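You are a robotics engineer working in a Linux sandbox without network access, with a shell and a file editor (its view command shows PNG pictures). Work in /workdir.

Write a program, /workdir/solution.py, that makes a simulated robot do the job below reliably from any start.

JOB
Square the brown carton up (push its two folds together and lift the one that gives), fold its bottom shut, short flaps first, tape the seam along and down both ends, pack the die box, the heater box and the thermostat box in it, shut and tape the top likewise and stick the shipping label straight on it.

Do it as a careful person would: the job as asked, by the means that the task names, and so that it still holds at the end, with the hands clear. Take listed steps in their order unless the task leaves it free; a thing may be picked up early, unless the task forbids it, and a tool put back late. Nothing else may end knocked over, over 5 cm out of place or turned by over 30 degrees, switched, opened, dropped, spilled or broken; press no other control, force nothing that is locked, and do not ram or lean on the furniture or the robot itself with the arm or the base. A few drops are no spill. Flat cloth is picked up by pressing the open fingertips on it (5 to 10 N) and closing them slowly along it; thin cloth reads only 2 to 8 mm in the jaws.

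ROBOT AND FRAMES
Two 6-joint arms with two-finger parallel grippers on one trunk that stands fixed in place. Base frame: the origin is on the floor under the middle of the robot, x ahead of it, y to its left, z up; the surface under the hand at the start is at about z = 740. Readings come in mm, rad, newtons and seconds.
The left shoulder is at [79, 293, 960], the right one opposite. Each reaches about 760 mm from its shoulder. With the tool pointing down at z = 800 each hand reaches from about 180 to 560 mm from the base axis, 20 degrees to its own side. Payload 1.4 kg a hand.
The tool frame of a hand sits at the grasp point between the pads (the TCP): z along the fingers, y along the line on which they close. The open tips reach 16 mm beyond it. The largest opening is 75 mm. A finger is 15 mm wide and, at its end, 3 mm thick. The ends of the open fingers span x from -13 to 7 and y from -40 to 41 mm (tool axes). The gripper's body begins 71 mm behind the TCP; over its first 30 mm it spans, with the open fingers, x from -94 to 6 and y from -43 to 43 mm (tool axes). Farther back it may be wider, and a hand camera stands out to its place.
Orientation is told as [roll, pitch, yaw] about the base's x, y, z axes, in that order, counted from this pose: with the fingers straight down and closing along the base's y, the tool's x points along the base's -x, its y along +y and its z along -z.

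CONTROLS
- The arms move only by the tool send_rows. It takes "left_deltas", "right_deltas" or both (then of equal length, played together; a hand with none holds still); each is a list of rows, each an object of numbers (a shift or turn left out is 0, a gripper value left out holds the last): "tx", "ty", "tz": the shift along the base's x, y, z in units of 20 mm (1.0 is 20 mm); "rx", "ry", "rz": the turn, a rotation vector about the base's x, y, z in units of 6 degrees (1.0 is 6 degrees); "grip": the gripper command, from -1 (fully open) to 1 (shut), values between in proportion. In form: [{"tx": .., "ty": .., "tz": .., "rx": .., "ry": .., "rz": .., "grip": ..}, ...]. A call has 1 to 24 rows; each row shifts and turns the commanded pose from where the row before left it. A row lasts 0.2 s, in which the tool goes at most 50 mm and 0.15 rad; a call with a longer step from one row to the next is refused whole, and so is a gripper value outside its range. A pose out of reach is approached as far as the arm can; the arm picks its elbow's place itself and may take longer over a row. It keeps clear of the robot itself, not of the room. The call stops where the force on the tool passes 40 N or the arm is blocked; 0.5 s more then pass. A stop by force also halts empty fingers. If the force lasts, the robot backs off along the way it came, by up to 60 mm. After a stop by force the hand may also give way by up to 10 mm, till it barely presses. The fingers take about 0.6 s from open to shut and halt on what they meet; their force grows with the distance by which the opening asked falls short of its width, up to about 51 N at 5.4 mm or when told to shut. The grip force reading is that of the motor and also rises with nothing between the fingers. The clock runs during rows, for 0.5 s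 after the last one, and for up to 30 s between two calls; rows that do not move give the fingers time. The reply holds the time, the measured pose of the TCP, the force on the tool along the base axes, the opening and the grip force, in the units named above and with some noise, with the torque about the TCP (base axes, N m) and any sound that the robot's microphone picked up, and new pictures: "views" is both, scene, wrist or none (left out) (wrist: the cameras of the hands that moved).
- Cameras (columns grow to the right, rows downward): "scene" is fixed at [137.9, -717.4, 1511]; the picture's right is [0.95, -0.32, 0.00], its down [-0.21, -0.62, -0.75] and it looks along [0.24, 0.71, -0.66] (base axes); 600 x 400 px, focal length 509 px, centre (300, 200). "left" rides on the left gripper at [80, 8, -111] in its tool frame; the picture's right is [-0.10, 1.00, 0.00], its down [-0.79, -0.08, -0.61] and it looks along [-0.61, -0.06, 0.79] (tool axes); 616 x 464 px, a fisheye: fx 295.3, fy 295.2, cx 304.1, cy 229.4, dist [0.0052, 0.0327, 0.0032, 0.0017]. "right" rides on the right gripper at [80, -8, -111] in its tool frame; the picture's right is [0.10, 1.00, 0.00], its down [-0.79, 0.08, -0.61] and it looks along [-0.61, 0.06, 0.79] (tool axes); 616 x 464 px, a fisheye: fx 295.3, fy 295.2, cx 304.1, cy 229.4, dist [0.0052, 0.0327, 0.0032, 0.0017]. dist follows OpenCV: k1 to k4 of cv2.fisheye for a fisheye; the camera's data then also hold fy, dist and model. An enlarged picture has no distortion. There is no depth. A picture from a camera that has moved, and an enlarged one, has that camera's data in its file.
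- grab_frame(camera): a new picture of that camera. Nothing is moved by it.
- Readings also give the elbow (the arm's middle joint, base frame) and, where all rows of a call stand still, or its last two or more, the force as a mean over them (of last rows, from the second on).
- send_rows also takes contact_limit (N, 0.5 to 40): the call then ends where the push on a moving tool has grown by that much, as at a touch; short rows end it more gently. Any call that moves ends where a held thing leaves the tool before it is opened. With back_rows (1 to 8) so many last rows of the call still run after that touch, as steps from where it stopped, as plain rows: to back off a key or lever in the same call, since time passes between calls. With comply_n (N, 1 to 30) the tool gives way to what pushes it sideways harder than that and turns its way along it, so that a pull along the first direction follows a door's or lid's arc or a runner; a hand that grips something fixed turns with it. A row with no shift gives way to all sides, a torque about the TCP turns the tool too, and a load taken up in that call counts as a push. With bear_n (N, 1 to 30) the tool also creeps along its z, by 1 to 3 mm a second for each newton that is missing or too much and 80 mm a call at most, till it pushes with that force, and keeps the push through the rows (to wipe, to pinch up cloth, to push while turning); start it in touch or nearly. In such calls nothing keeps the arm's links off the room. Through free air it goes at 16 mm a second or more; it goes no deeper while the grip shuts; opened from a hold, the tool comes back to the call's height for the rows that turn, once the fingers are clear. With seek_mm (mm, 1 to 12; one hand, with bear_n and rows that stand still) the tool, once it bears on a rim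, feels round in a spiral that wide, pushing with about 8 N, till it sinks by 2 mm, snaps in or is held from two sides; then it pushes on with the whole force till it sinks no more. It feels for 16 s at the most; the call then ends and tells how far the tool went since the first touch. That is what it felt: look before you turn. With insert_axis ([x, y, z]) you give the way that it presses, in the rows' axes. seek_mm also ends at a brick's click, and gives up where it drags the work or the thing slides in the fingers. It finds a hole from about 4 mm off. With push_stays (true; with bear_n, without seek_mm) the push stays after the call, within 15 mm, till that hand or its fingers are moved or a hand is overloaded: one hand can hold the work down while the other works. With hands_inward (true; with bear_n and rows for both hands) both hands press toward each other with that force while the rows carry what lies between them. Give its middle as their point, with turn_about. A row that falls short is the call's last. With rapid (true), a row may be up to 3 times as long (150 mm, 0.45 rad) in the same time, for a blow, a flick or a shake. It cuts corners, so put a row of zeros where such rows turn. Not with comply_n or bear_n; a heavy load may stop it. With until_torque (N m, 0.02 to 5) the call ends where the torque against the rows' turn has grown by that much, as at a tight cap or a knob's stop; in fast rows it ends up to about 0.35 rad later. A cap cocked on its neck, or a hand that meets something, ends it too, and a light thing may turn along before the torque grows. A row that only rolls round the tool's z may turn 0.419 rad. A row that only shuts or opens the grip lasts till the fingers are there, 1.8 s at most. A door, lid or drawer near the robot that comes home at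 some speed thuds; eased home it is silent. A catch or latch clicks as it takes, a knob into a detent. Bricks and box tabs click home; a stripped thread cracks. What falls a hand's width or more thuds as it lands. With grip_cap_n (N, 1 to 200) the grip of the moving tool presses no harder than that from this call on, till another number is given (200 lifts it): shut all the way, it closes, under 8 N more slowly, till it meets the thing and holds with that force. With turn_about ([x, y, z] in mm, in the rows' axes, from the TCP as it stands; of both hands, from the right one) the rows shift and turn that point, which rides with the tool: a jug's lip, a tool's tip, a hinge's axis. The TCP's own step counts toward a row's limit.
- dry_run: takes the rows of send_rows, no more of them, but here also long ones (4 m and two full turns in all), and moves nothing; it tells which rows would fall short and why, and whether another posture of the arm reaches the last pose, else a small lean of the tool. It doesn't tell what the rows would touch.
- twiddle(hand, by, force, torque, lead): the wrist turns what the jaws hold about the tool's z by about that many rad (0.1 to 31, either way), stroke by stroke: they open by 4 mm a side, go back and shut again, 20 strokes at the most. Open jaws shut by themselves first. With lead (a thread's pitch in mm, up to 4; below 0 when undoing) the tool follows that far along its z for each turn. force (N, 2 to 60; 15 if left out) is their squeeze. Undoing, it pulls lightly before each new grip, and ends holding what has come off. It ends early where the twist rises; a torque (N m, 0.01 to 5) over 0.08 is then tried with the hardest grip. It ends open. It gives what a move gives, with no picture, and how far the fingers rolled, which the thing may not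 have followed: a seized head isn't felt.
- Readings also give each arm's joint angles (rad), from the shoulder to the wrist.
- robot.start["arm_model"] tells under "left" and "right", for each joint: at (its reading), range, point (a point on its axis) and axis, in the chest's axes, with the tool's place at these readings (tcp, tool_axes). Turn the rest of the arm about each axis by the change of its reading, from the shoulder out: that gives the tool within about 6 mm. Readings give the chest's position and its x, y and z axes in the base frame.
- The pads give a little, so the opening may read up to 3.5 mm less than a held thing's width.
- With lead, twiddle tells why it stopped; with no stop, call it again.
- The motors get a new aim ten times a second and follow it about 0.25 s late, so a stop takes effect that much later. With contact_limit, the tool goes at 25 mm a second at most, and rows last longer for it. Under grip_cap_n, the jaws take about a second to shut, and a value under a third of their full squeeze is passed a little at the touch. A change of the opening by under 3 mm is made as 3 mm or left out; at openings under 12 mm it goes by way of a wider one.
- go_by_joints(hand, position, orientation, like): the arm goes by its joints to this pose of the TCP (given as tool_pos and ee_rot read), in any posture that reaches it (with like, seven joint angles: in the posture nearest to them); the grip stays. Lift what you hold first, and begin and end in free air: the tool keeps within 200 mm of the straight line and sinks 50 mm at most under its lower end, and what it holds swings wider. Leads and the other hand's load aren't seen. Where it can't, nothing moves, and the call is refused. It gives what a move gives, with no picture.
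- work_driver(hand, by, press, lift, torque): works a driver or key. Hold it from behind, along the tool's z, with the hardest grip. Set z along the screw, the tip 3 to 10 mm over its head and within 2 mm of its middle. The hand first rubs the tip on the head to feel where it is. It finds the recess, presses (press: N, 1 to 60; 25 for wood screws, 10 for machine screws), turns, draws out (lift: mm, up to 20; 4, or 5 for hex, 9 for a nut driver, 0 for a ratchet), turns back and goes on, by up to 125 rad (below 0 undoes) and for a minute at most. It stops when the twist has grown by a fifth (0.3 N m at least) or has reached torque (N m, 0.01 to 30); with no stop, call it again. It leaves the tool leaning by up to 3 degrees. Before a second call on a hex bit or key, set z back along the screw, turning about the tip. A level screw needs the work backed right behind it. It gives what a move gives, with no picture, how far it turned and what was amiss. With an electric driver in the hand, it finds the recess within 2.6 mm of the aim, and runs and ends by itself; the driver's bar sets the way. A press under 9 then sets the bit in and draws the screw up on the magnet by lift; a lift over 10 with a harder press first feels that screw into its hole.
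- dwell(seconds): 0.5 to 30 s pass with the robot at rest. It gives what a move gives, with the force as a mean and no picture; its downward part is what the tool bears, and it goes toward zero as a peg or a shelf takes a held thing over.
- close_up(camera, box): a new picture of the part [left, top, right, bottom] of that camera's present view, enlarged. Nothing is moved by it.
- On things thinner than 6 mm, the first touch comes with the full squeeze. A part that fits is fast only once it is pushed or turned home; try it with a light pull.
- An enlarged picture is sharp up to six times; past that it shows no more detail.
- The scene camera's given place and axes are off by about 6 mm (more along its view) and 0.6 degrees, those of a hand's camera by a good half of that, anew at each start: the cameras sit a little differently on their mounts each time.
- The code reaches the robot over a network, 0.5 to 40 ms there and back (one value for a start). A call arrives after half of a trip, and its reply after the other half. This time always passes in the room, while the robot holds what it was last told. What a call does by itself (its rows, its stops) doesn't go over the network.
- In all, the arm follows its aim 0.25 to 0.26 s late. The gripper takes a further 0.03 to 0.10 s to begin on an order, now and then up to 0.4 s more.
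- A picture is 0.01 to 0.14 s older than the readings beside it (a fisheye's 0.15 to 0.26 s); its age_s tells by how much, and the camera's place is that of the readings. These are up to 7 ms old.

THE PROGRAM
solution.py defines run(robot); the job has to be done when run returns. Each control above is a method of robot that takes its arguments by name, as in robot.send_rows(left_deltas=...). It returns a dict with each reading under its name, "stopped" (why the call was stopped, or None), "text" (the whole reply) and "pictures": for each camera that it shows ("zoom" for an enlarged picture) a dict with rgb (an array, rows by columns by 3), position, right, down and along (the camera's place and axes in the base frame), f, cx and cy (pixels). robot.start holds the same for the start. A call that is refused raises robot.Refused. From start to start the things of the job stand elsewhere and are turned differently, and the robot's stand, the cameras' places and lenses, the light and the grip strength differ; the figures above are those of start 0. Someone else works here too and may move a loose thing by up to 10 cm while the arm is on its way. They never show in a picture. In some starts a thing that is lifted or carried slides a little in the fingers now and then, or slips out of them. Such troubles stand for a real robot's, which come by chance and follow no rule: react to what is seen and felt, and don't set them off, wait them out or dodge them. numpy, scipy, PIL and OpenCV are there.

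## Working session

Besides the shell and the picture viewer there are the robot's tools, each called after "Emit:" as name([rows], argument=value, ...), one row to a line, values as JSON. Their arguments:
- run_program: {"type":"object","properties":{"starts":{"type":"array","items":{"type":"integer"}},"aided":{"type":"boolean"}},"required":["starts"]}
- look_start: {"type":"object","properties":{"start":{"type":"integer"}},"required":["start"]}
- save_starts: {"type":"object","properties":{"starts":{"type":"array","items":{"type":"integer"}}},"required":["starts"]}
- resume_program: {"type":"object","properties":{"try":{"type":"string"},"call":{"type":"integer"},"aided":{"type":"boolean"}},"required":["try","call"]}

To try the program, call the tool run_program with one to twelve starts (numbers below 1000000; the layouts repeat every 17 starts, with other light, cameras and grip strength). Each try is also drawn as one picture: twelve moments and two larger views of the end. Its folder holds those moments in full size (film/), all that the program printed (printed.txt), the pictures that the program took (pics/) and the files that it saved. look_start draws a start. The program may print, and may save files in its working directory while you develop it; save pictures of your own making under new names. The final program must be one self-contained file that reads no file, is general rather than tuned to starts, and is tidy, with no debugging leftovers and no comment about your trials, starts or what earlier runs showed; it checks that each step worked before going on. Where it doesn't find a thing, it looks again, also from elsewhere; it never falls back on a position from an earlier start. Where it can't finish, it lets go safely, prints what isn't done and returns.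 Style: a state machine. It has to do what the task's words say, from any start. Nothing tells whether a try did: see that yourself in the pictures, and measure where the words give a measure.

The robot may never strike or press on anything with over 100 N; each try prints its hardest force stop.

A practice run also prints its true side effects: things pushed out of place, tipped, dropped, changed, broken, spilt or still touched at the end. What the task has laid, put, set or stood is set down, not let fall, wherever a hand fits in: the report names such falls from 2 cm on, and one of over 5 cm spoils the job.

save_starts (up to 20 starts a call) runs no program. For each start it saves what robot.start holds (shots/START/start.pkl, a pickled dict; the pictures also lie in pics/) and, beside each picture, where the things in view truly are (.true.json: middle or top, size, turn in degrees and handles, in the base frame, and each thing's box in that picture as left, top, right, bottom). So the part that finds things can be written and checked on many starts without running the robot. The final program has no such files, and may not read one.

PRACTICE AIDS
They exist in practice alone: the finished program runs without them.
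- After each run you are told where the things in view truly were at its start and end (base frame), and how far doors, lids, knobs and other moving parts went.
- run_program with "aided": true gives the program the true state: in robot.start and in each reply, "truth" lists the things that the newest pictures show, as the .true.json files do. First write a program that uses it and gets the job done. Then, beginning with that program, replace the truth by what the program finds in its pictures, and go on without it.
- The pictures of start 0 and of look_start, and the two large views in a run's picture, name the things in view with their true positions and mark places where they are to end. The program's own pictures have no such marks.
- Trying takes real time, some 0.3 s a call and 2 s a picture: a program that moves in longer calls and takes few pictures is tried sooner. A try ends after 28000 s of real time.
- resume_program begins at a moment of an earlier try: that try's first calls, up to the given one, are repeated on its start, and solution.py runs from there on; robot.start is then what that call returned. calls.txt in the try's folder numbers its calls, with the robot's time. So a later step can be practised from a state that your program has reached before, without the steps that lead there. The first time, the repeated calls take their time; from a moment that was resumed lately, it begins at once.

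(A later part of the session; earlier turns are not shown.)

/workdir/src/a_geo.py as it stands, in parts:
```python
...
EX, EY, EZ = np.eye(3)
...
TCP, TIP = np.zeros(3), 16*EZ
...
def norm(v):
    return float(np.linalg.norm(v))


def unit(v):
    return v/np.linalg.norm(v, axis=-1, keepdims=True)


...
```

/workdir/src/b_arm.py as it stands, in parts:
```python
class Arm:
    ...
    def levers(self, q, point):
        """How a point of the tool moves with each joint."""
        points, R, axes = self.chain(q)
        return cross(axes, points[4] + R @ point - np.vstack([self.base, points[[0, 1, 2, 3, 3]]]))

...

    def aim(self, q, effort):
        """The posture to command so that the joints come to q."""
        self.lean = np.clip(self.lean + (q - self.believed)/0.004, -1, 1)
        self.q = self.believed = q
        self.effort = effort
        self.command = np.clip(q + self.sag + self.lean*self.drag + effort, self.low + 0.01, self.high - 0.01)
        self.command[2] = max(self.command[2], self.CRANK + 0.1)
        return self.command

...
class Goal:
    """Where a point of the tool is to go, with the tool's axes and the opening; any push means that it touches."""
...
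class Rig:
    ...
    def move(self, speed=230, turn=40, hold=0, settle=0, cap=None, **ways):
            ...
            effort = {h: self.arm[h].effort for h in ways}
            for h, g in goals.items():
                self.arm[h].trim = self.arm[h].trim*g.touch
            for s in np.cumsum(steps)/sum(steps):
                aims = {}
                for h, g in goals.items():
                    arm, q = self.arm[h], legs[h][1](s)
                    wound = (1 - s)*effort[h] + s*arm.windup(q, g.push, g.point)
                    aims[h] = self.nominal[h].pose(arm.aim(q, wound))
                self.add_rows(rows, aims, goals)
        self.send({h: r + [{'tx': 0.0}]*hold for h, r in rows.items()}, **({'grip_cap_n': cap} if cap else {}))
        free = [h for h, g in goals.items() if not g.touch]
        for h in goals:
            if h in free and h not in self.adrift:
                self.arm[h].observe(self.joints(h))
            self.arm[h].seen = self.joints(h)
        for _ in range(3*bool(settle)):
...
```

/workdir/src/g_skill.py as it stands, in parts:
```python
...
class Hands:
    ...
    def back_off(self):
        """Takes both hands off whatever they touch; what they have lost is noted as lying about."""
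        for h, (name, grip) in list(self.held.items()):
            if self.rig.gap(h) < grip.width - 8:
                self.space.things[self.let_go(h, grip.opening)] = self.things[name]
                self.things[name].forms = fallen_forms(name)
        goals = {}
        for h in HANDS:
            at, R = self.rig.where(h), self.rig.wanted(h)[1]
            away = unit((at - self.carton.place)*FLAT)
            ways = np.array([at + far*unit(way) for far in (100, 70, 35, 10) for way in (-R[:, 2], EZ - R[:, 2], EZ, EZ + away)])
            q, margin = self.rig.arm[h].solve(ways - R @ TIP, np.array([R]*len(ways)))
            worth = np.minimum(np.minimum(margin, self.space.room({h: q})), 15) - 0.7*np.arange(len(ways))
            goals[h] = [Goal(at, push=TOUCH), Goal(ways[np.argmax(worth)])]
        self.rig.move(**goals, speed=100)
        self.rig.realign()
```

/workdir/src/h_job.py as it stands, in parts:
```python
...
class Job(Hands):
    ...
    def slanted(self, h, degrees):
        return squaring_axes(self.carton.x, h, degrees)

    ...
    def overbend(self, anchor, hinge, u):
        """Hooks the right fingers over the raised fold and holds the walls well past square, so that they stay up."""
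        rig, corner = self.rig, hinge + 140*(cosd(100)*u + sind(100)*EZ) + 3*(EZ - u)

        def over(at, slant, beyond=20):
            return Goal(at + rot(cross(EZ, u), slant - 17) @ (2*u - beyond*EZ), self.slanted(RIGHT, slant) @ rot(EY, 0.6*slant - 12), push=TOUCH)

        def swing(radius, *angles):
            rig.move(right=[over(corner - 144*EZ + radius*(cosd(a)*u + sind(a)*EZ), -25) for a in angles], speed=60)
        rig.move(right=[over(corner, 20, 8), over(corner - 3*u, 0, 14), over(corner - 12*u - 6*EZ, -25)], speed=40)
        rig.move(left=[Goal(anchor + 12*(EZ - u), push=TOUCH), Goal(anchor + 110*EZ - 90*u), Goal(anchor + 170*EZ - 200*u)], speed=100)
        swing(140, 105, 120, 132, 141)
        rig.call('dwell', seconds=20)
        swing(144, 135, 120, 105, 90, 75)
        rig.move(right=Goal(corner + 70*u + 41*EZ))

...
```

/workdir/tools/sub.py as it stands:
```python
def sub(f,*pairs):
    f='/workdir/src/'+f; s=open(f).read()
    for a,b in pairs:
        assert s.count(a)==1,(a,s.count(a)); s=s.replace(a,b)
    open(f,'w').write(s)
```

```bash
cd /workdir && cat > /tmp/e.py <<'EOF'
exec(open('tools/sub.py').read())
sub('b_arm.py',
 ('''    def aim(self, q, effort):
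        """The posture to command so that the joints come to q."""''', '''    def aim(self, q, effort, touch):
        """The posture to command so that the joints come to q, or in free air as near as they can without seeming blocked."""'''),
 ('''        self.command = np.clip(q + self.sag + self.lean*self.drag + effort, self.low + 0.01, self.high - 0.01)
''', '''        ahead = self.sag + self.lean*self.drag + effort
        ahead /= 1 if touch else max(1, self.restraint*norm(ahead @ self.levers(q, TCP))/49)
        self.command = np.clip(q + ahead, self.low + 0.01, self.high - 0.01)
'''),
 ("arm.aim(q, wound))", "arm.aim(q, wound, g.touch))"))
sub('h_job.py',
 ("Goal(anchor + 110*EZ - 90*u), Goal(anchor + 170*EZ - 200*u)]", "Goal(anchor + 110*EZ - 90*u, self.slanted(LEFT, -30)),\n                       Goal(anchor + 150*EZ - 185*u, self.slanted(LEFT, 0))]"))
sub('g_skill.py',
 ("for way in (-R[:, 2], EZ - R[:, 2], EZ, EZ + away)])", "for way in (-R[:, 2], EZ - R[:, 2], EZ, EZ + away, EZ - unit(at*EY))])"))
EOF
python /tmp/e.py; grep -n "===\|TROUBLE" runs/109_start31/log.txt | cut -c1-150 | sed -n '/find_box/,$p' | head -40; awk '/=== pack/{c++} c==1' runs/109_start31/log.txt | cut -c1-200 | sed 's/<pack:[0-9]*//' | tail -32
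```

```text
481:=== find_box call 389 t628
494:=== pack call 396 t634
533:TROUBLE the left hand was stopped: stopped in row 2 (left hand): the arm was blocked (hand on something outside); the commanded pose is now the me
534:=== find_box call 428 t680
556:=== pack call 444 t699
593:TROUBLE the left hand was stopped: stopped in row 3 (left hand): the arm was blocked; the commanded pose is now the measured one ['pack:2218', 'lo
594:=== find_box call 474 t743
616:=== pack call 490 t765
658:=== find_box call 526 t817
684:=== pack call 548 t848
726:TROUBLE the heater box doesn't go down ['pack:2219', 'expect:30']
727:=== find_box call 584 t902
746:=== pack call 598 t923
787:TROUBLE the heater box doesn't go down ['pack:2219', 'expect:30']
788:=== find_box call 633 t978
806:=== pack call 646 t998
846:TROUBLE the heater box doesn't go down ['pack:2219', 'expect:30']
847:=== find_box call 680 t1047
865:=== pack call 693 t1066
907:=== find_box call 729 t1119
914:=== pack call 733 t1124
953:TROUBLE the thermostat box doesn't go down ['pack:2219', 'expect:30']
954:=== find_box call 766 t1169
970:=== pack call 778 t1186
1010:TROUBLE the thermostat box doesn't go down ['pack:2219', 'expect:30']
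1011:=== find_box call 812 t1236
[422] t672 pack:2216 | l [390 -51 963] e[-0.6 -1.4 -4.4] r1 F[ 0 -2 -2] g52
[423] t673 pack:2216 | l [389 -47 964] e[-2.3 2.8 -3.5] r1 F[ 0 2 -3] g52
[424] t674 pack:2216 | l [393 -52 969] e[ 1.8 -1.8 2.4] r1 F[ 0 -0 -5] g52
[424] t674 pack:2216 | l [393 -52 969] e[ 1.8 -1.8 2.4] r1 F[ 0 -0 -5] g52
[426] t678 pack:2217 | l [434 -87 872] e[ 3.9 -18.8 38.1] r7 F[-5 -1 20] g51
[427] t679 pack:2217 | l [434 -85 862] e[ 4 -17.3 28.2] r5 F[-9 -1 28] g51
[428] TEXT ['stopped in row 2 (left hand): the arm was blocked (hand on something outside); the commanded pose is now the measured one']
[428] t680 pack:2217 | l [436 -87 875] e[0 0 0] r0 F[ 1 -1 10] g51
[428] t680 pack:2217 | l [436 -87 875] e[0 0 0] r0 F[ 1 -1 10] g51
TROUBLE the left hand was stopped: stopped in row 2 (left hand): the arm was blocked (hand on something outside); the commanded pose is now the measured one ['pack:2217', 'move:2378', 'move:379', 'mov
=== find_box call 428 t680
[429] t682 back_off:1589<recover:1690 | l [414 -65 870] e[ 12.7 13.7 -80.5] r9 F[ 3 -2 2] g52 | r [ 244 -342 1057] e[ 4.3 0.7 -10.3] r2 F[-1 1 -2] g0
   REALIGN {'left'}
[431] t687 put:1564<recover:1693 | l [280 190 784] e[-5.1 13.2 -6.2] r3 F[-1 -0 -2] g52
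[433] t688 put:1565<recover:1693 | l [283 176 797] e[-2.2 2.8 -0.9] r1 F[-0 1 -5] g52
[434] t689 put:1565<recover:1693 | l [283 174 797] e[-2 1.6 -0.6] r1 F[-1 1 -4] g52
[434] t689 put:1565<recover:1693 | l [283 174 797] e[-2 1.6 -0.6] r1 F[-1 1 -4] g52
[435] t690 lower:1548<put:1566<recover:1693 | l [282 173 785] e[-2.7 0.5 -0.9] r1 F[ 0 -0 2] g52
[436] t692 lower:1548<put:1566<recover:1693 | l [282 174 778] e[-2.6 1.3 1.9] r1 F[-0 -1 6] g52
[437] t693 let_go:1558<leave:1572<put:1567<recover:1693 | l [282 179 760] e[-3.5 1.8 -0.7] r1 F[ 0 -0 1] g75
[438] t694 leave:1573<put:1567<recover:1693 | l [281 157 846] e[-2.4 2.5 0.8] r2 F[ 0 0 -2] g75
[439] pic#97 scene C[309,-8,792]y36t90 fb=90 ft=26 kb=90 lb=90 lw=88 rb=90
   LOCATE carton x=[ 354.  -67. -144.   92.    0.    0.    0.    0.] err=[ 1.1 -1.6  0. ]
[440] pic#98 scene C[309,-8,792]y36t90 fb=90 ft=26 kb=90 lb=90 lw=88 rb=90
   LOCATE label feeder x=[ 520.  191. -103.] err=[-0.  -2.4  0.2]
[441] pic#99 scene C[309,-8,792]y36t90 fb=90 ft=26 kb=90 lb=90 lw=88 rb=90
   LOCATE heater box x=[398. 219.  61.] err=[-0.4 -2.7 -0.3]
[442] t699 make_way:759<seek:1204<find_box:2176 | l [ 463 191 1223] e[-5.3 3.4 -1.2] r1 F[ 0 -1 -1] g75
[443] pic#100 scene C[309,-8,792]y36t90 ft=26 kb=90 lb=90 lw=88
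   LOCATE thermostat box x=[355. 308.  38.] err=[ 0.1 -2.9  0.3]
[444] pic#101 scene C[309,-8,792]y36t90 ft=26 kb=90 lb=90 lw=88
   LOCATE die box x=[285. 162. -94.] err=[ 4.8 -3.  -0. ]
```

View /workdir/runs/109_start31/film.png

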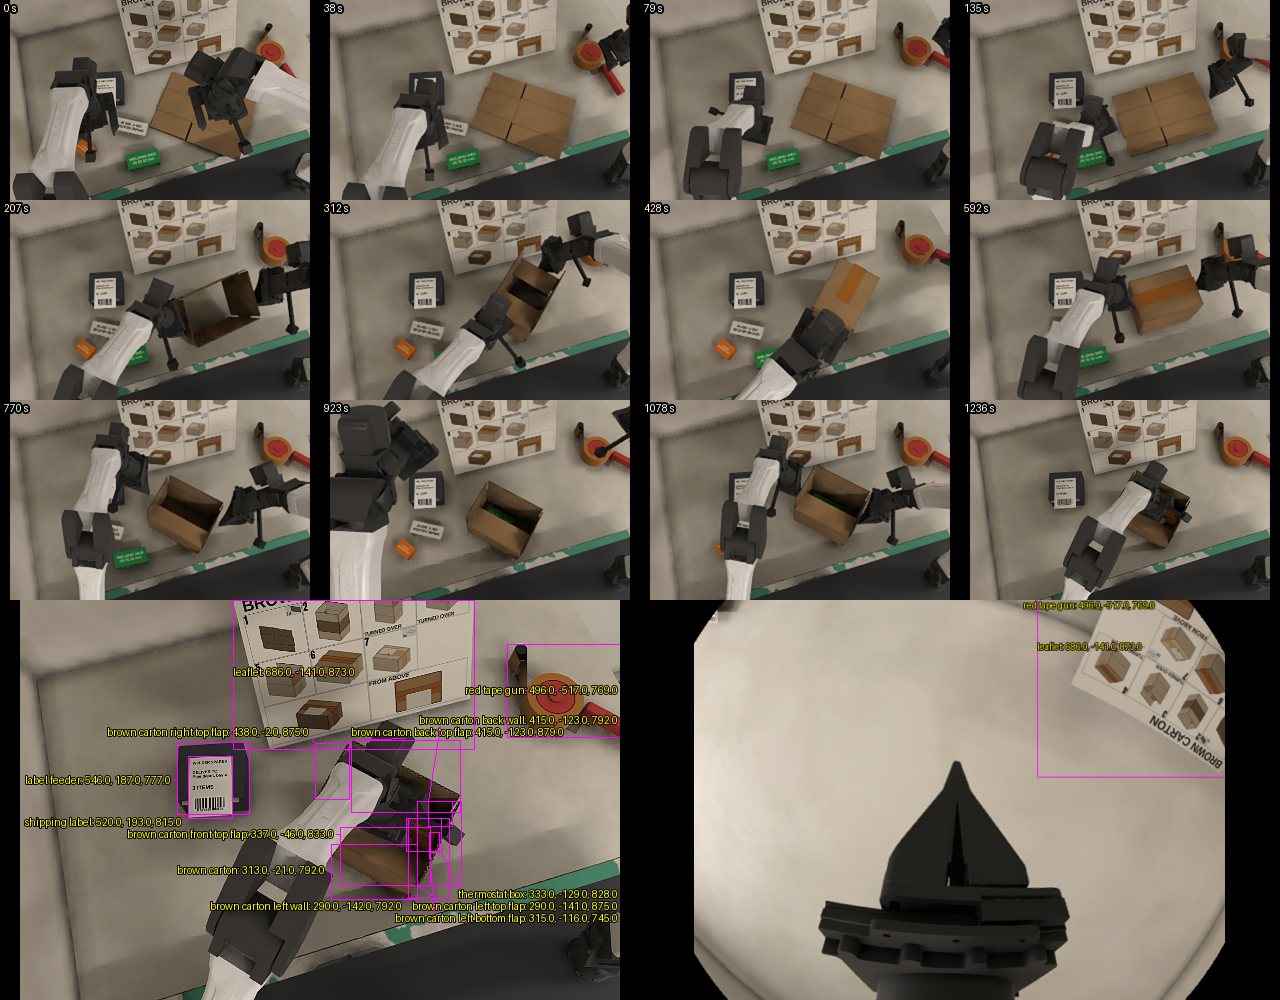

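```bash
cd /workdir && wc -l src/*.py && sed -n 485,540p runs/109_start31/log.txt | cut -c1-220
```

```text
   114 src/a_geo.py
   296 src/b_arm.py
   209 src/c_things.py
   142 src/d_space.py
   114 src/dev.py
   260 src/e_see.py
   227 src/f_sight.py
   346 src/g_skill.py
   749 src/h_job.py
    12 src/survey.py
     2 src/z_run.py
  2471 total
[392] pic#86 scene C[313,-123,792]y91t90 fb=90 kb=90 lb=90 lw=88
   LOCATE label feeder x=[ 520.  190. -103.] err=[ 0.  -2.5  0.2]
[393] pic#87 scene C[313,-123,792]y91t90 fb=90 kb=90 lb=90 lw=88
   LOCATE heater box x=[397. 219.  61.] err=[-0.5 -2.6 -0.2]
[394] t634 make_way:759<seek:1204<find_box:2176 | l [ 487 272 1216] e[ 7.5 1.6 -5.5] r1 F[-2 -1 -4] g0
[395] pic#88 scene C[313,-123,792]y91t90 fb=90 kb=90 lb=90 lw=88
   LOCATE thermostat box x=[355. 308.  38.] err=[ 0.1 -3.1  0.1]
[396] pic#89 scene C[313,-123,792]y91t90 fb=90 kb=90 lb=90 lw=88
   LOCATE die box x=[282. 161. -93.] err=[ 0.6 -3.5  0.5]
=== pack call 396 t634
[397] pic#90 scene C[313,-123,792]y91t90 fb=90 kb=90 lb=90 lw=88
   LOCATE carton x=[ 386. -123.  -89.   91.    0.    0.    0.    0.] err=[ 0.7 -2.4  0.4]
[398] t638 clamp:1330<shift_carton:1403<turn_carton:141 | l [382 8 900] e[-1.3 1.4 0.5] r0 F[ 1 -1 1] g0
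[399] t640 clamp:1330<shift_carton:1403<turn_carton:141 | r [ 389 -253 900] e[ 0.7 0.3 -0.1] r0 F[-3 0 -0] g0
[400] pic#91 left C[313,-123,792]y91t90 fb=90 lb=90 lw=88 rb=90
[401] pic#92 right C[313,-123,792]y91t90 fb=90 lb=90 lw=88 rb=90
   RECHECK carton x=[ 386. -123.  -90.   91.    0.   -0.    0.    0.] err=[ 1.3 -2.3 -0.1] m0.93 s0.86 n291
[402] t642 clamp:1332<shift_carton:1403<turn_carton:141 | l [383 1 810] e[-0.9 0.4 -0.1] r0 F[ 2 -0 1] g0 | r [ 387 -248 812] e[-0.5 -0.5 1.5] r0 F[ 0 -1 1] g0
[403] t644 clamp:1340<shift_carton:1403<turn_carton:141 | l [385 -21 815] e[ 1.4 -1.8 4.6] r1 F[ 2 -0 0] g0 | r [ 384 -226 807] e[-3.4 0.9 -2.6] r1 F[ 2 -2 -2] g0
[404] t647 clamp:1347<shift_carton:1403<turn_carton:141 | l [446 -5 807] e[ 1.2 4.4 -3.3] r0 F[-4 3 2] g0 | r [ 291 -157 807] e[-1.8 -5.2 -3.3] r1 F[ 0 -1 2] g0
[405] t648 clamp:1349<shift_carton:1403<turn_carton:141 | l [458 5 814] e[-0.8 0.9 0.8] r1 F[-5 2 -1] g0 | r [ 280 -165 816] e[ 2.7 -0.2 3.2] r1 F[ 2 1 -1] g0
[406] t650 clamp:1350<shift_carton:1403<turn_carton:141 | l [464 6 897] e[ 0.2 -2 -2.5] r1 F[-2 0 -1] g0 | r [ 275 -169 903] e[ 1.7 -0.1 2.6] r1 F[ 1 1 -1] g0
[407] pic#93 scene C[316,-29,792]y45t90 kb=90 lb=90 lw=88 rb=90
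   LOCATE carton x=[ 368.  -82. -135.   91.   -0.    0.   -0.    0.] err=[-0.2 -3.3 -0. ]
[408] t652 make_way:759<stand_aside:1277<pack:2200 | r [ 241 -342 1030] e[-0.7 -0.6 1.5] r1 F[ 0 0 -3] g0
[409] t656 grasp:1500<take:1521<pack:2203 | l [281 158 830] e[-0.2 -0.4 -0.7] r1 F[1 1 1] g0
[410] t658 grasp:1500<take:1521<pack:2203 | l [282 158 830] e[ 0.5 -0.5 -0.7] r0 F[ 2 -1 -1] g75
[411] pic#94 left C[316,-29,792]y45t90 fb=90 kb=90 lb=90 lw=88 rb=90
   RECHECK die box x=[284. 161. -94.] err=[ 3.2 -3.4  0.1] m1.00 s1.00 n64
[413] t660 grasp:1502<take:1521<pack:2203 | l [286 166 807] e[ 1.7 0.7 -1.2] r0 F[-1 -0 -2] g75
[414] t660 grasp:1502<take:1521<pack:2203 | l [284 165 809] e[-0.9 0.4 1.3] r1 F[-0 -0 -2] g75
[414] t660 grasp:1502<take:1521<pack:2203 | l [284 165 809] e[-0.9 0.4 1.3] r1 F[-0 -0 -2] g75
[415] t662 grasp:1503<take:1521<pack:2203 | l [284 173 778] e[-1.1 0.5 -1 ] r0 F[-0 -0 1] g75
[416] t666 grasp:1508<take:1521<pack:2203 | l [285 177 762] e[-0.7 0.3 -1.3] r0 F[-1 -2 5] g52
[417] t667 take:1522<pack:2203 | l [285 174 802] e[-0.4 1.2 -1.1] r0 F[-1 -0 -5] g52
[418] t670 pack:2213 | l [393 -48 950] e[-2.6 0.7 -1.4] r1 F[-2 5 -5] g52
[419] pic#95 left C[316,-29,792]y45t90 fb=90 kb=90 lw=88 rb=90
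[420] pic#96 scene C[316,-29,792]y45t90 fb=90 kb=90 lw=88 rb=90
   RECHECK carton x=[ 368.  -82. -135.   92.   -0.    0.    0.    0.] err=[-0.4 -3.2 -0.2] m0.99 s0.60 n194
[422] t672 pack:2216 | l [390 -51 963] e[-0.6 -1.4 -4.4] r1 F[ 0 -2 -2] g52
[423] t673 pack:2216 | l [389 -47 964] e[-2.3 2.8 -3.5] r1 F[ 0 2 -3] g52
[424] t674 pack:2216 | l [393 -52 969] e[ 1.8 -1.8 2.4] r1 F[ 0 -0 -5] g52
[424] t674 pack:2216 | l [393 -52 969] e[ 1.8 -1.8 2.4] r1 F[ 0 -0 -5] g52
[426] t678 pack:2217 | l [434 -87 872] e[ 3.9 -18.8 38.1] r7 F[-5 -1 20] g51
[427] t679 pack:2217 | l [434 -85 862] e[ 4 -17.3 28.2] r5 F[-9 -1 28] g51
[428] TEXT ['stopped in row 2 (left hand): the arm was blocked (hand on something outside); the commanded pose is now the measured one']
[428] t680 pack:2217 | l [436 -87 875] e[0 0 0] r0 F[ 1 -1 10] g51
[428] t680 pack:2217 | l [436 -87 875] e[0 0 0] r0 F[ 1 -1 10] g51
TROUBLE the left hand was stopped: stopped in row 2 (left hand): the arm was blocked (hand on something outside); the commanded pose is now the measured one ['pack:2217', 'move:2378', 'move:379', 'move:2378', 'move:370',
=== find_box call 428 t680
[429] t682 back_off:1589<recover:1690 | l [414 -65 870] e[ 12.7 13.7 -80.5] r9 F[ 3 -2 2] g52 | r [ 244 -342 1057] e[ 4.3 0.7 -10.3] r2 F[-1 1 -2] g0
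   REALIGN {'left'}
[431] t687 put:1564<recover:1693 | l [280 190 784] e[-5.1 13.2 -6.2] r3 F[-1 -0 -2] g52
[433] t688 put:1565<recover:1693 | l [283 176 797] e[-2.2 2.8 -0.9] r1 F[-0 1 -5] g52
[434] t689 put:1565<recover:1693 | l [283 174 797] e[-2 1.6 -0.6] r1 F[-1 1 -4] g52
[434] t689 put:1565<recover:1693 | l [283 174 797] e[-2 1.6 -0.6] r1 F[-1 1 -4] g52
```

```bash
cd /workdir && grep -n "def " src/h_job.py | head -80 && sed -n 520,680p src/h_job.py
```

```text
3:def tilted(degrees):
8:def jaws(along, pitch, side, swivel):
13:def squaring_axes(x, h, slant):
19:def box_grips(box):
30:def packing_grips(name):
36:def handle_grips(form):
45:def gun_turned(x, dx, dy, yaw):
69:    def __init__(self, rig):
76:    def step(self, state):
81:    def run(self, state='survey'):
96:    def recover(self):
104:    def survey(self):
109:    def measure_table(self):
115:    def front(self, y):
119:    def best_grip(self, h, name, grips, *states):
124:    def drag(self, h, name, spots, grips):
154:    def gun_room(self, x):
158:    def gun_stand(self):
170:    def move_gun(self, x):
203:    def find_gun(self):
208:    def bring_gun(self, x):
217:    def ready_gun(self):
226:    def squaring_room(self, x):
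233:    def working_room(self, place):
237:    def choose_places(self):
242:        def worth(points, enough=20):
257:    def packing_room(self):
260:    def rate_packing(self, name, xs, **changes):
268:    def spots_for(self, name, keep_free, needed):
282:    def move_box(self, name, keep_free, needed):
291:        def tipped(grip, side):
315:    def take_stock(self):
320:    def make_room(self):
330:    def square_up(self):
354:    def push_back(self):
368:    def slanted(self, h, degrees):
371:    def touch_folds(self, u):
378:        def tips(height, **how):
398:    def lift_fold(self, anchor, hinge, u):
402:        def push(angle, force):
408:        def go(*steps):
425:    def overbend(self, anchor, hinge, u):
429:        def over(at, slant, beyond=20):
432:        def swing(radius, *angles):
442:    def stand_up(self):
455:    def fold_short_flap(self):
461:    def crease_short_flaps(self):
469:        def both(*steps, **how):
483:    def fold_long_flap(self):
493:    def tape_end(self):
503:        def roller(far, up, push=None, aside=0):
509:        def holder(up, push=None):
545:    def check_tape(self):
558:    def tip_over(self):
570:    def lane(self, name):
576:    def find_box(self):
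595:    def ready_box(self):
604:    def pack(self):
615:        def goal(*where, **how):
634:    def pinch(self, pitch, back, up=0, **how):
640:    def label_place(self):
645:    def laying(self, slope, back=0, up=0, off=0, **how):
650:    def plan_label(self):
652:        def rate(goal, *ways):
665:    def peel_label(self):
683:    def lay_label(self):
694:        def dab(far):
712:    def check_peel(self):
725:    def check_label(self):
737:    def return_gun(self):
745:    def withdraw(self):
            rig.steer(LEFT, [EZ])
        top = 2 - self.press(LEFT, -EZ, 13)
        expect(abs(top) < 14, "the long flaps don't go down")
        carton.forms, rig.heard = [carton.form, carton.form._replace(flaps=Form.SHUT)], ''
        rig.move(right=roller(-118, -65, (1, 0)), speed=40)
        wall = -118 + self.press(RIGHT, along, 5, point)
        expect(abs(wall + 116) < 16, "the roller doesn't meet the carton's end")
        for up in (-45, -22, -3):
            rig.move(left=holder(top, (3, 13)), right=roller(wall, up, (5, -1)), speed=30)
            rig.steer(RIGHT, [along], point, 0.3)
            expect(up < -22 or 'rip' in rig.heard, "the tape doesn't take")
        aside = -4
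        rig.move(left=holder(top, (0, 13)), right=[roller(wall, 6, (3, -1)), roller(wall, 18, (0, 0)), roller(wall + 26, 20, None, aside)],
                 speed=40, settle=4)
        rig.move(right=[roller(wall + 27, up, (0.1*force, force), aside) for up, force in ((12, 1), (10, 9))], speed=30)
        for far in (-76, -62, -44, -22, 3, 30):
            rig.move(right=roller(far, 10, (1, 8), aside), speed=35)
            expect(norm(rig.lag(RIGHT, point)) < 32, "the roller doesn't run along the seam")
            aside -= 0.7*(aside + rig.lag(RIGHT, point) @ cross(along, EZ))
            if far == -62:
                rig.move(left=[holder(12, (0, 0)), Goal(holder(25).at + 70*along), Goal(holder(60).at + 130*along)], speed=120)
        rig.move(right=[roller(30, 12, (0, 0), aside), roller(25, 40), roller(-40, 110)], speed=100)
        self.put(RIGHT, self.gun_place)
        return 'check_tape'

    def check_tape(self):
        carton = self.carton
        self.stand_aside(*HANDS)
        view, out = self.sight.locate('carton'), toward(carton.x[2] + 180*self.taped)
        seam = [carton.top + far*out + side*cross(EZ, out) for far in range(-5, 101, 5) for side in (-12, 12)]
        expect(self.sight.shows(view, 'orange', np.array(seam)) > 0.9, "the tape isn't on the seam", 'tape_end')
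        self.taped += 1
        carton.form, carton.forms = carton.form._replace(flaps=Form.SHUT), []
        if self.taped < 2:
            return 'tape_end'
        self.done.add('tape the top' if carton.form.lower_shut else 'tape the bottom')
        return 'peel_label' if carton.form.lower_shut else 'tip_over'

    def tip_over(self):
        """Lays the carton on its side, with the taped bottom away from the robot."""
        carton = self.carton
        self.sight.locate('carton')
        if not carton.form.lower_shut:
            self.turn_carton(-90)
            self.roll_carton(45, 116, self.bench, Form(True, True, Form.OPEN), Form(False, True, Form.OPEN))
            self.sight.locate('carton')
            expect(carton.form.lower_shut, "the carton doesn't lie down")
        carton.forms = []
        return 'stand_up'

    def lane(self, name):
        """Where a box goes in the carton, as a function of the way along, aside and up, and of the hand's lean: its origin and axes."""
        along = toward(wrap(self.carton.x[2] - 45, 180) + 45)
        outward, along = cross(along, EZ), LANES[name][0]*along
        return lambda a, w, up, lean: (self.carton.place + a*along + w*outward + (8 + up)*EZ, rot(cross(outward, EZ), lean) @ rz(heading(along)))

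    def find_box(self):
        """Looks for the next box, and at first or after a mishap also for what lies round it."""
        if len(self.packed) == len(self.order):
            self.done.add('pack the boxes')
            return 'fold_short_flap'
        carton, (name, *others) = self.carton, self.order[len(self.packed):]
        box = self.things[name]
        self.sight.locate('carton')
        for other in ['label feeder', *others]*(self.tries > 1 or not self.packed):
            self.sight.seek(other, [LEFT])
        if not self.sight.seek(name, [LEFT]) or (np.abs((box.place - carton.place) @ carton.axes)[:2] < carton.reach()).all():
            expect(box.forms and self.tries > 2, f"can't find the {name}")
            print(f'The {name} slipped out on its way and lies nowhere on the table: it is taken to be in the carton.')
            self.packed.append(name)
            del self.space.things[name]
            return 'find_box'
        _, width, height = box.form[0].half
        return 'pack' if width > height and self.rate_packing(name, box.x[None])[0] > 3 else 'ready_box'

    def ready_box(self):
        """Lays the next box so that it can be taken for packing; if need be the carton makes way for that, or another box goes first."""
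        name = self.order[len(self.packed)]
        if not self.move_box(name, self.packing_room(), 5):
            self.turn_carton(-90, self.bench - V(0, 45))
            if not self.move_box(name, self.packing_room(), 5):
                self.order.append(self.order.pop(len(self.packed)))
        return 'find_box'

    def pack(self):
        """Packs the next box: the long ones side by side at one end, the small one at the other."""
        rig, name = self.rig, self.order[len(self.packed)]
        box = self.things[name]
        self.turn_carton(PACKING, self.packing_place)
        self.stand_aside(RIGHT)
        grip, worth = self.best_grip(LEFT, name, packing_grips(name), box.x)
        expect(worth > -50 or self.rate_grips(LEFT, name, [grip], box.x)[0] > -3, f'no way to take the {name}', 'ready_box')
        self.take(LEFT, name, grip)
        _, a, w, lean = LANES[name]

        def goal(*where, **how):
            origin, axes = self.lane(name)(*where)
            axes = axes @ rz(180*(grip.R[0, 0] < 0))
            return Goal(origin + axes @ grip.at, axes @ grip.R, point=TCP, **how)
        grip, near = self.held[LEFT][1], a - 15
        high = next((k for k in range(10, 40, 5) if self.space.rate(LEFT, goal(near, 0, 182, k).at, goal(near, 0, 182, k).R, TCP) > 10), 40)
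        way = [(near, 0, 182, high), (near, 0.3*w, 70, max(lean, 6)), (a, w, 50, lean)]
        self.space.approach(left=goal(*way[0]))
        self.sight.recheck('carton', LEFT, 'scene', tolerance=25)
        self.feel_grip(LEFT)
        rig.move(left=goal(*way[0]), settle=3)
        rig.move(left=[goal(*where) for where in way[1:]], speed=100, settle=3)
        short = self.lower(LEFT, [goal(a, w, up, lean, push=TOUCH) for up in (33, 22, 13)])
        expect(short < (12 if self.tries < 4 else 40), f"the {name} doesn't go down")
        self.packed.append(name)
        self.let_go(LEFT, grip.width + 7)
        rig.move(left=[goal(*where) for where in way[::-1]], speed=120)
        return 'find_box'

    def pinch(self, pitch, back, up=0, **how):
        """The jaws at the label's free end on the feeder."""
        feeder = self.things['label feeder']
        along = feeder.axes[:, 1]
        return Goal(feeder.place - (47 + back)*along + (75 + up)*EZ, jaws(along, pitch, *self.label_hold), **how)

    def label_place(self):
        """The middle of the label on the carton, beside the seam as on the leaflet, and the way along it."""
        along = toward(wrap(self.carton.x[2] + 75, 180) - 75)
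        return self.carton.top + 27*cross(along, EZ), along

    def laying(self, slope, back=0, up=0, off=0, **how):
        """The jaws while the label's far end lies on the carton, and the rest of it slopes up to them."""
        middle, along = self.label_place()
        return Goal(middle + off + (57 - back)*along - 101*(cosd(slope)*along - sind(slope)*EZ) + up*EZ, jaws(along, 32, *self.label_hold), **how)

    def plan_label(self):
        """Chooses how the jaws hold the label; returns their pitch at the feeder, and the carton's heading."""
        def rate(goal, *ways):
            at, R = map(np.array, zip(*((goal(*way).at, goal(*way).R) for way in ways)))
            return min(15, self.space.rate(LEFT, at, R, gap=26, touching=['carton', 'label feeder']).min())
        carton, before, options = self.carton, self.carton.x.copy(), []
        for self.label_hold in map(tuple, grid((1, -1), range(-36, 37, 12))):
            taken, pitch = max((rate(self.pinch, (pitch, 0), (pitch, 40), (pitch, 0, 130)) - 0.3*abs(pitch - 30), pitch) for pitch in range(20, 49, 4))
            for yaw in (-90, -78, -66, -54):
                carton.x[:3] = *self.bench, yaw
                laid = rate(self.laying, (46, 0, 35), (8,), (8, 110, 70))
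                options.append((min(taken, laid) + 0.2*(taken + laid) - 0.2*abs(self.label_hold[1]) - 0.02*abs(yaw + 90), self.label_hold, pitch, yaw))
        carton.x, (_, self.label_hold, pitch, yaw) = before, max(options)
        return pitch, yaw

    def peel_label(self):
        """Turns the carton so that the label can be laid on it, and peels the label off by its free end."""
        rig = self.rig
        rig.arm[LEFT].held = np.zeros((0, 4))
        self.sight.locate('label feeder')
        pitch, yaw = self.plan_label()
        self.turn_carton(yaw)
        self.stand_aside(RIGHT)
        self.space.approach(left=self.pinch(pitch, 40, gap=26))
        self.sight.recheck('label feeder', LEFT, 'scene')
        rig.move(left=self.pinch(pitch, 28), settle=2)
        rig.move(left=self.pinch(pitch, 0), speed=50, settle=2)
        rig.move(left=Goal(gap=0, push=TOUCH), hold=4, cap=200)
        rig.move(left=[self.pinch(pitch, 0, up) for up in (75, 130)], speed=50)
        sheet = np.array([(x, y, z) for x in (-24, 24) for z in (30, 65, 95) for y in (-0.3*z, 0, 0.3*z)])
        rig.arm[LEFT].held = np.column_stack([TIP + sheet @ rot(EY, self.label_hold[1]), np.full(len(sheet), 16)])
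```

```bash
cd /workdir && ls runs/109_start31/pics | sed -n 1,400p | awk 'NR>=180 && NR<=205' ; cat tools/raw.py | head -30; sed -n 425,440p runs/109_start31/calls.txt | cut -c1-250
```

```text
437_zoom.png
439_zoom.json
439_zoom.png
440_zoom.json
440_zoom.png
441_zoom.json
441_zoom.png
444_left.json
444_left.png
445_right.json
445_right.png
451_zoom.json
451_zoom.png
456_left.json
456_left.png
464_left.json
464_left.png
465_zoom.json
465_zoom.png
485_zoom.json
485_zoom.png
486_zoom.json
486_zoom.png
487_zoom.json
487_zoom.png
489_zoom.json
exec(open('/workdir/tools/sv.py').read())
import sys
ims=[]
for a in sys.argv[1:]:
    r,ks=a.split(':'); d='/workdir/runs/'+r; F=files(d); n=len(glob.glob(d+'/sv_*.pkl'))
    for k in map(int,ks.split(',')):
        im=np.array(Image.open(F[len(F)-n+k-1]).convert('RGB')).copy(); cv2.putText(im,r[-7:]+'#'+str(k),(5,25),0,0.8,(255,255,0),2); ims.append(im)
sheet(ims,w=480)
425 677.0 s send_rows
426 677.9 s send_rows
427 678.8 s send_rows
428 679.8 s send_rows
429 682.2 s send_rows
430 682.9 s go_by_joints
431 686.6 s send_rows
432 687.5 s send_rows
433 688.4 s send_rows
434 689.3 s send_rows
435 690.4 s send_rows
436 691.6 s send_rows
437 693.1 s send_rows
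438 694.4 s send_rows
439 694.4 s close_up
440 695.1 s close_up
```

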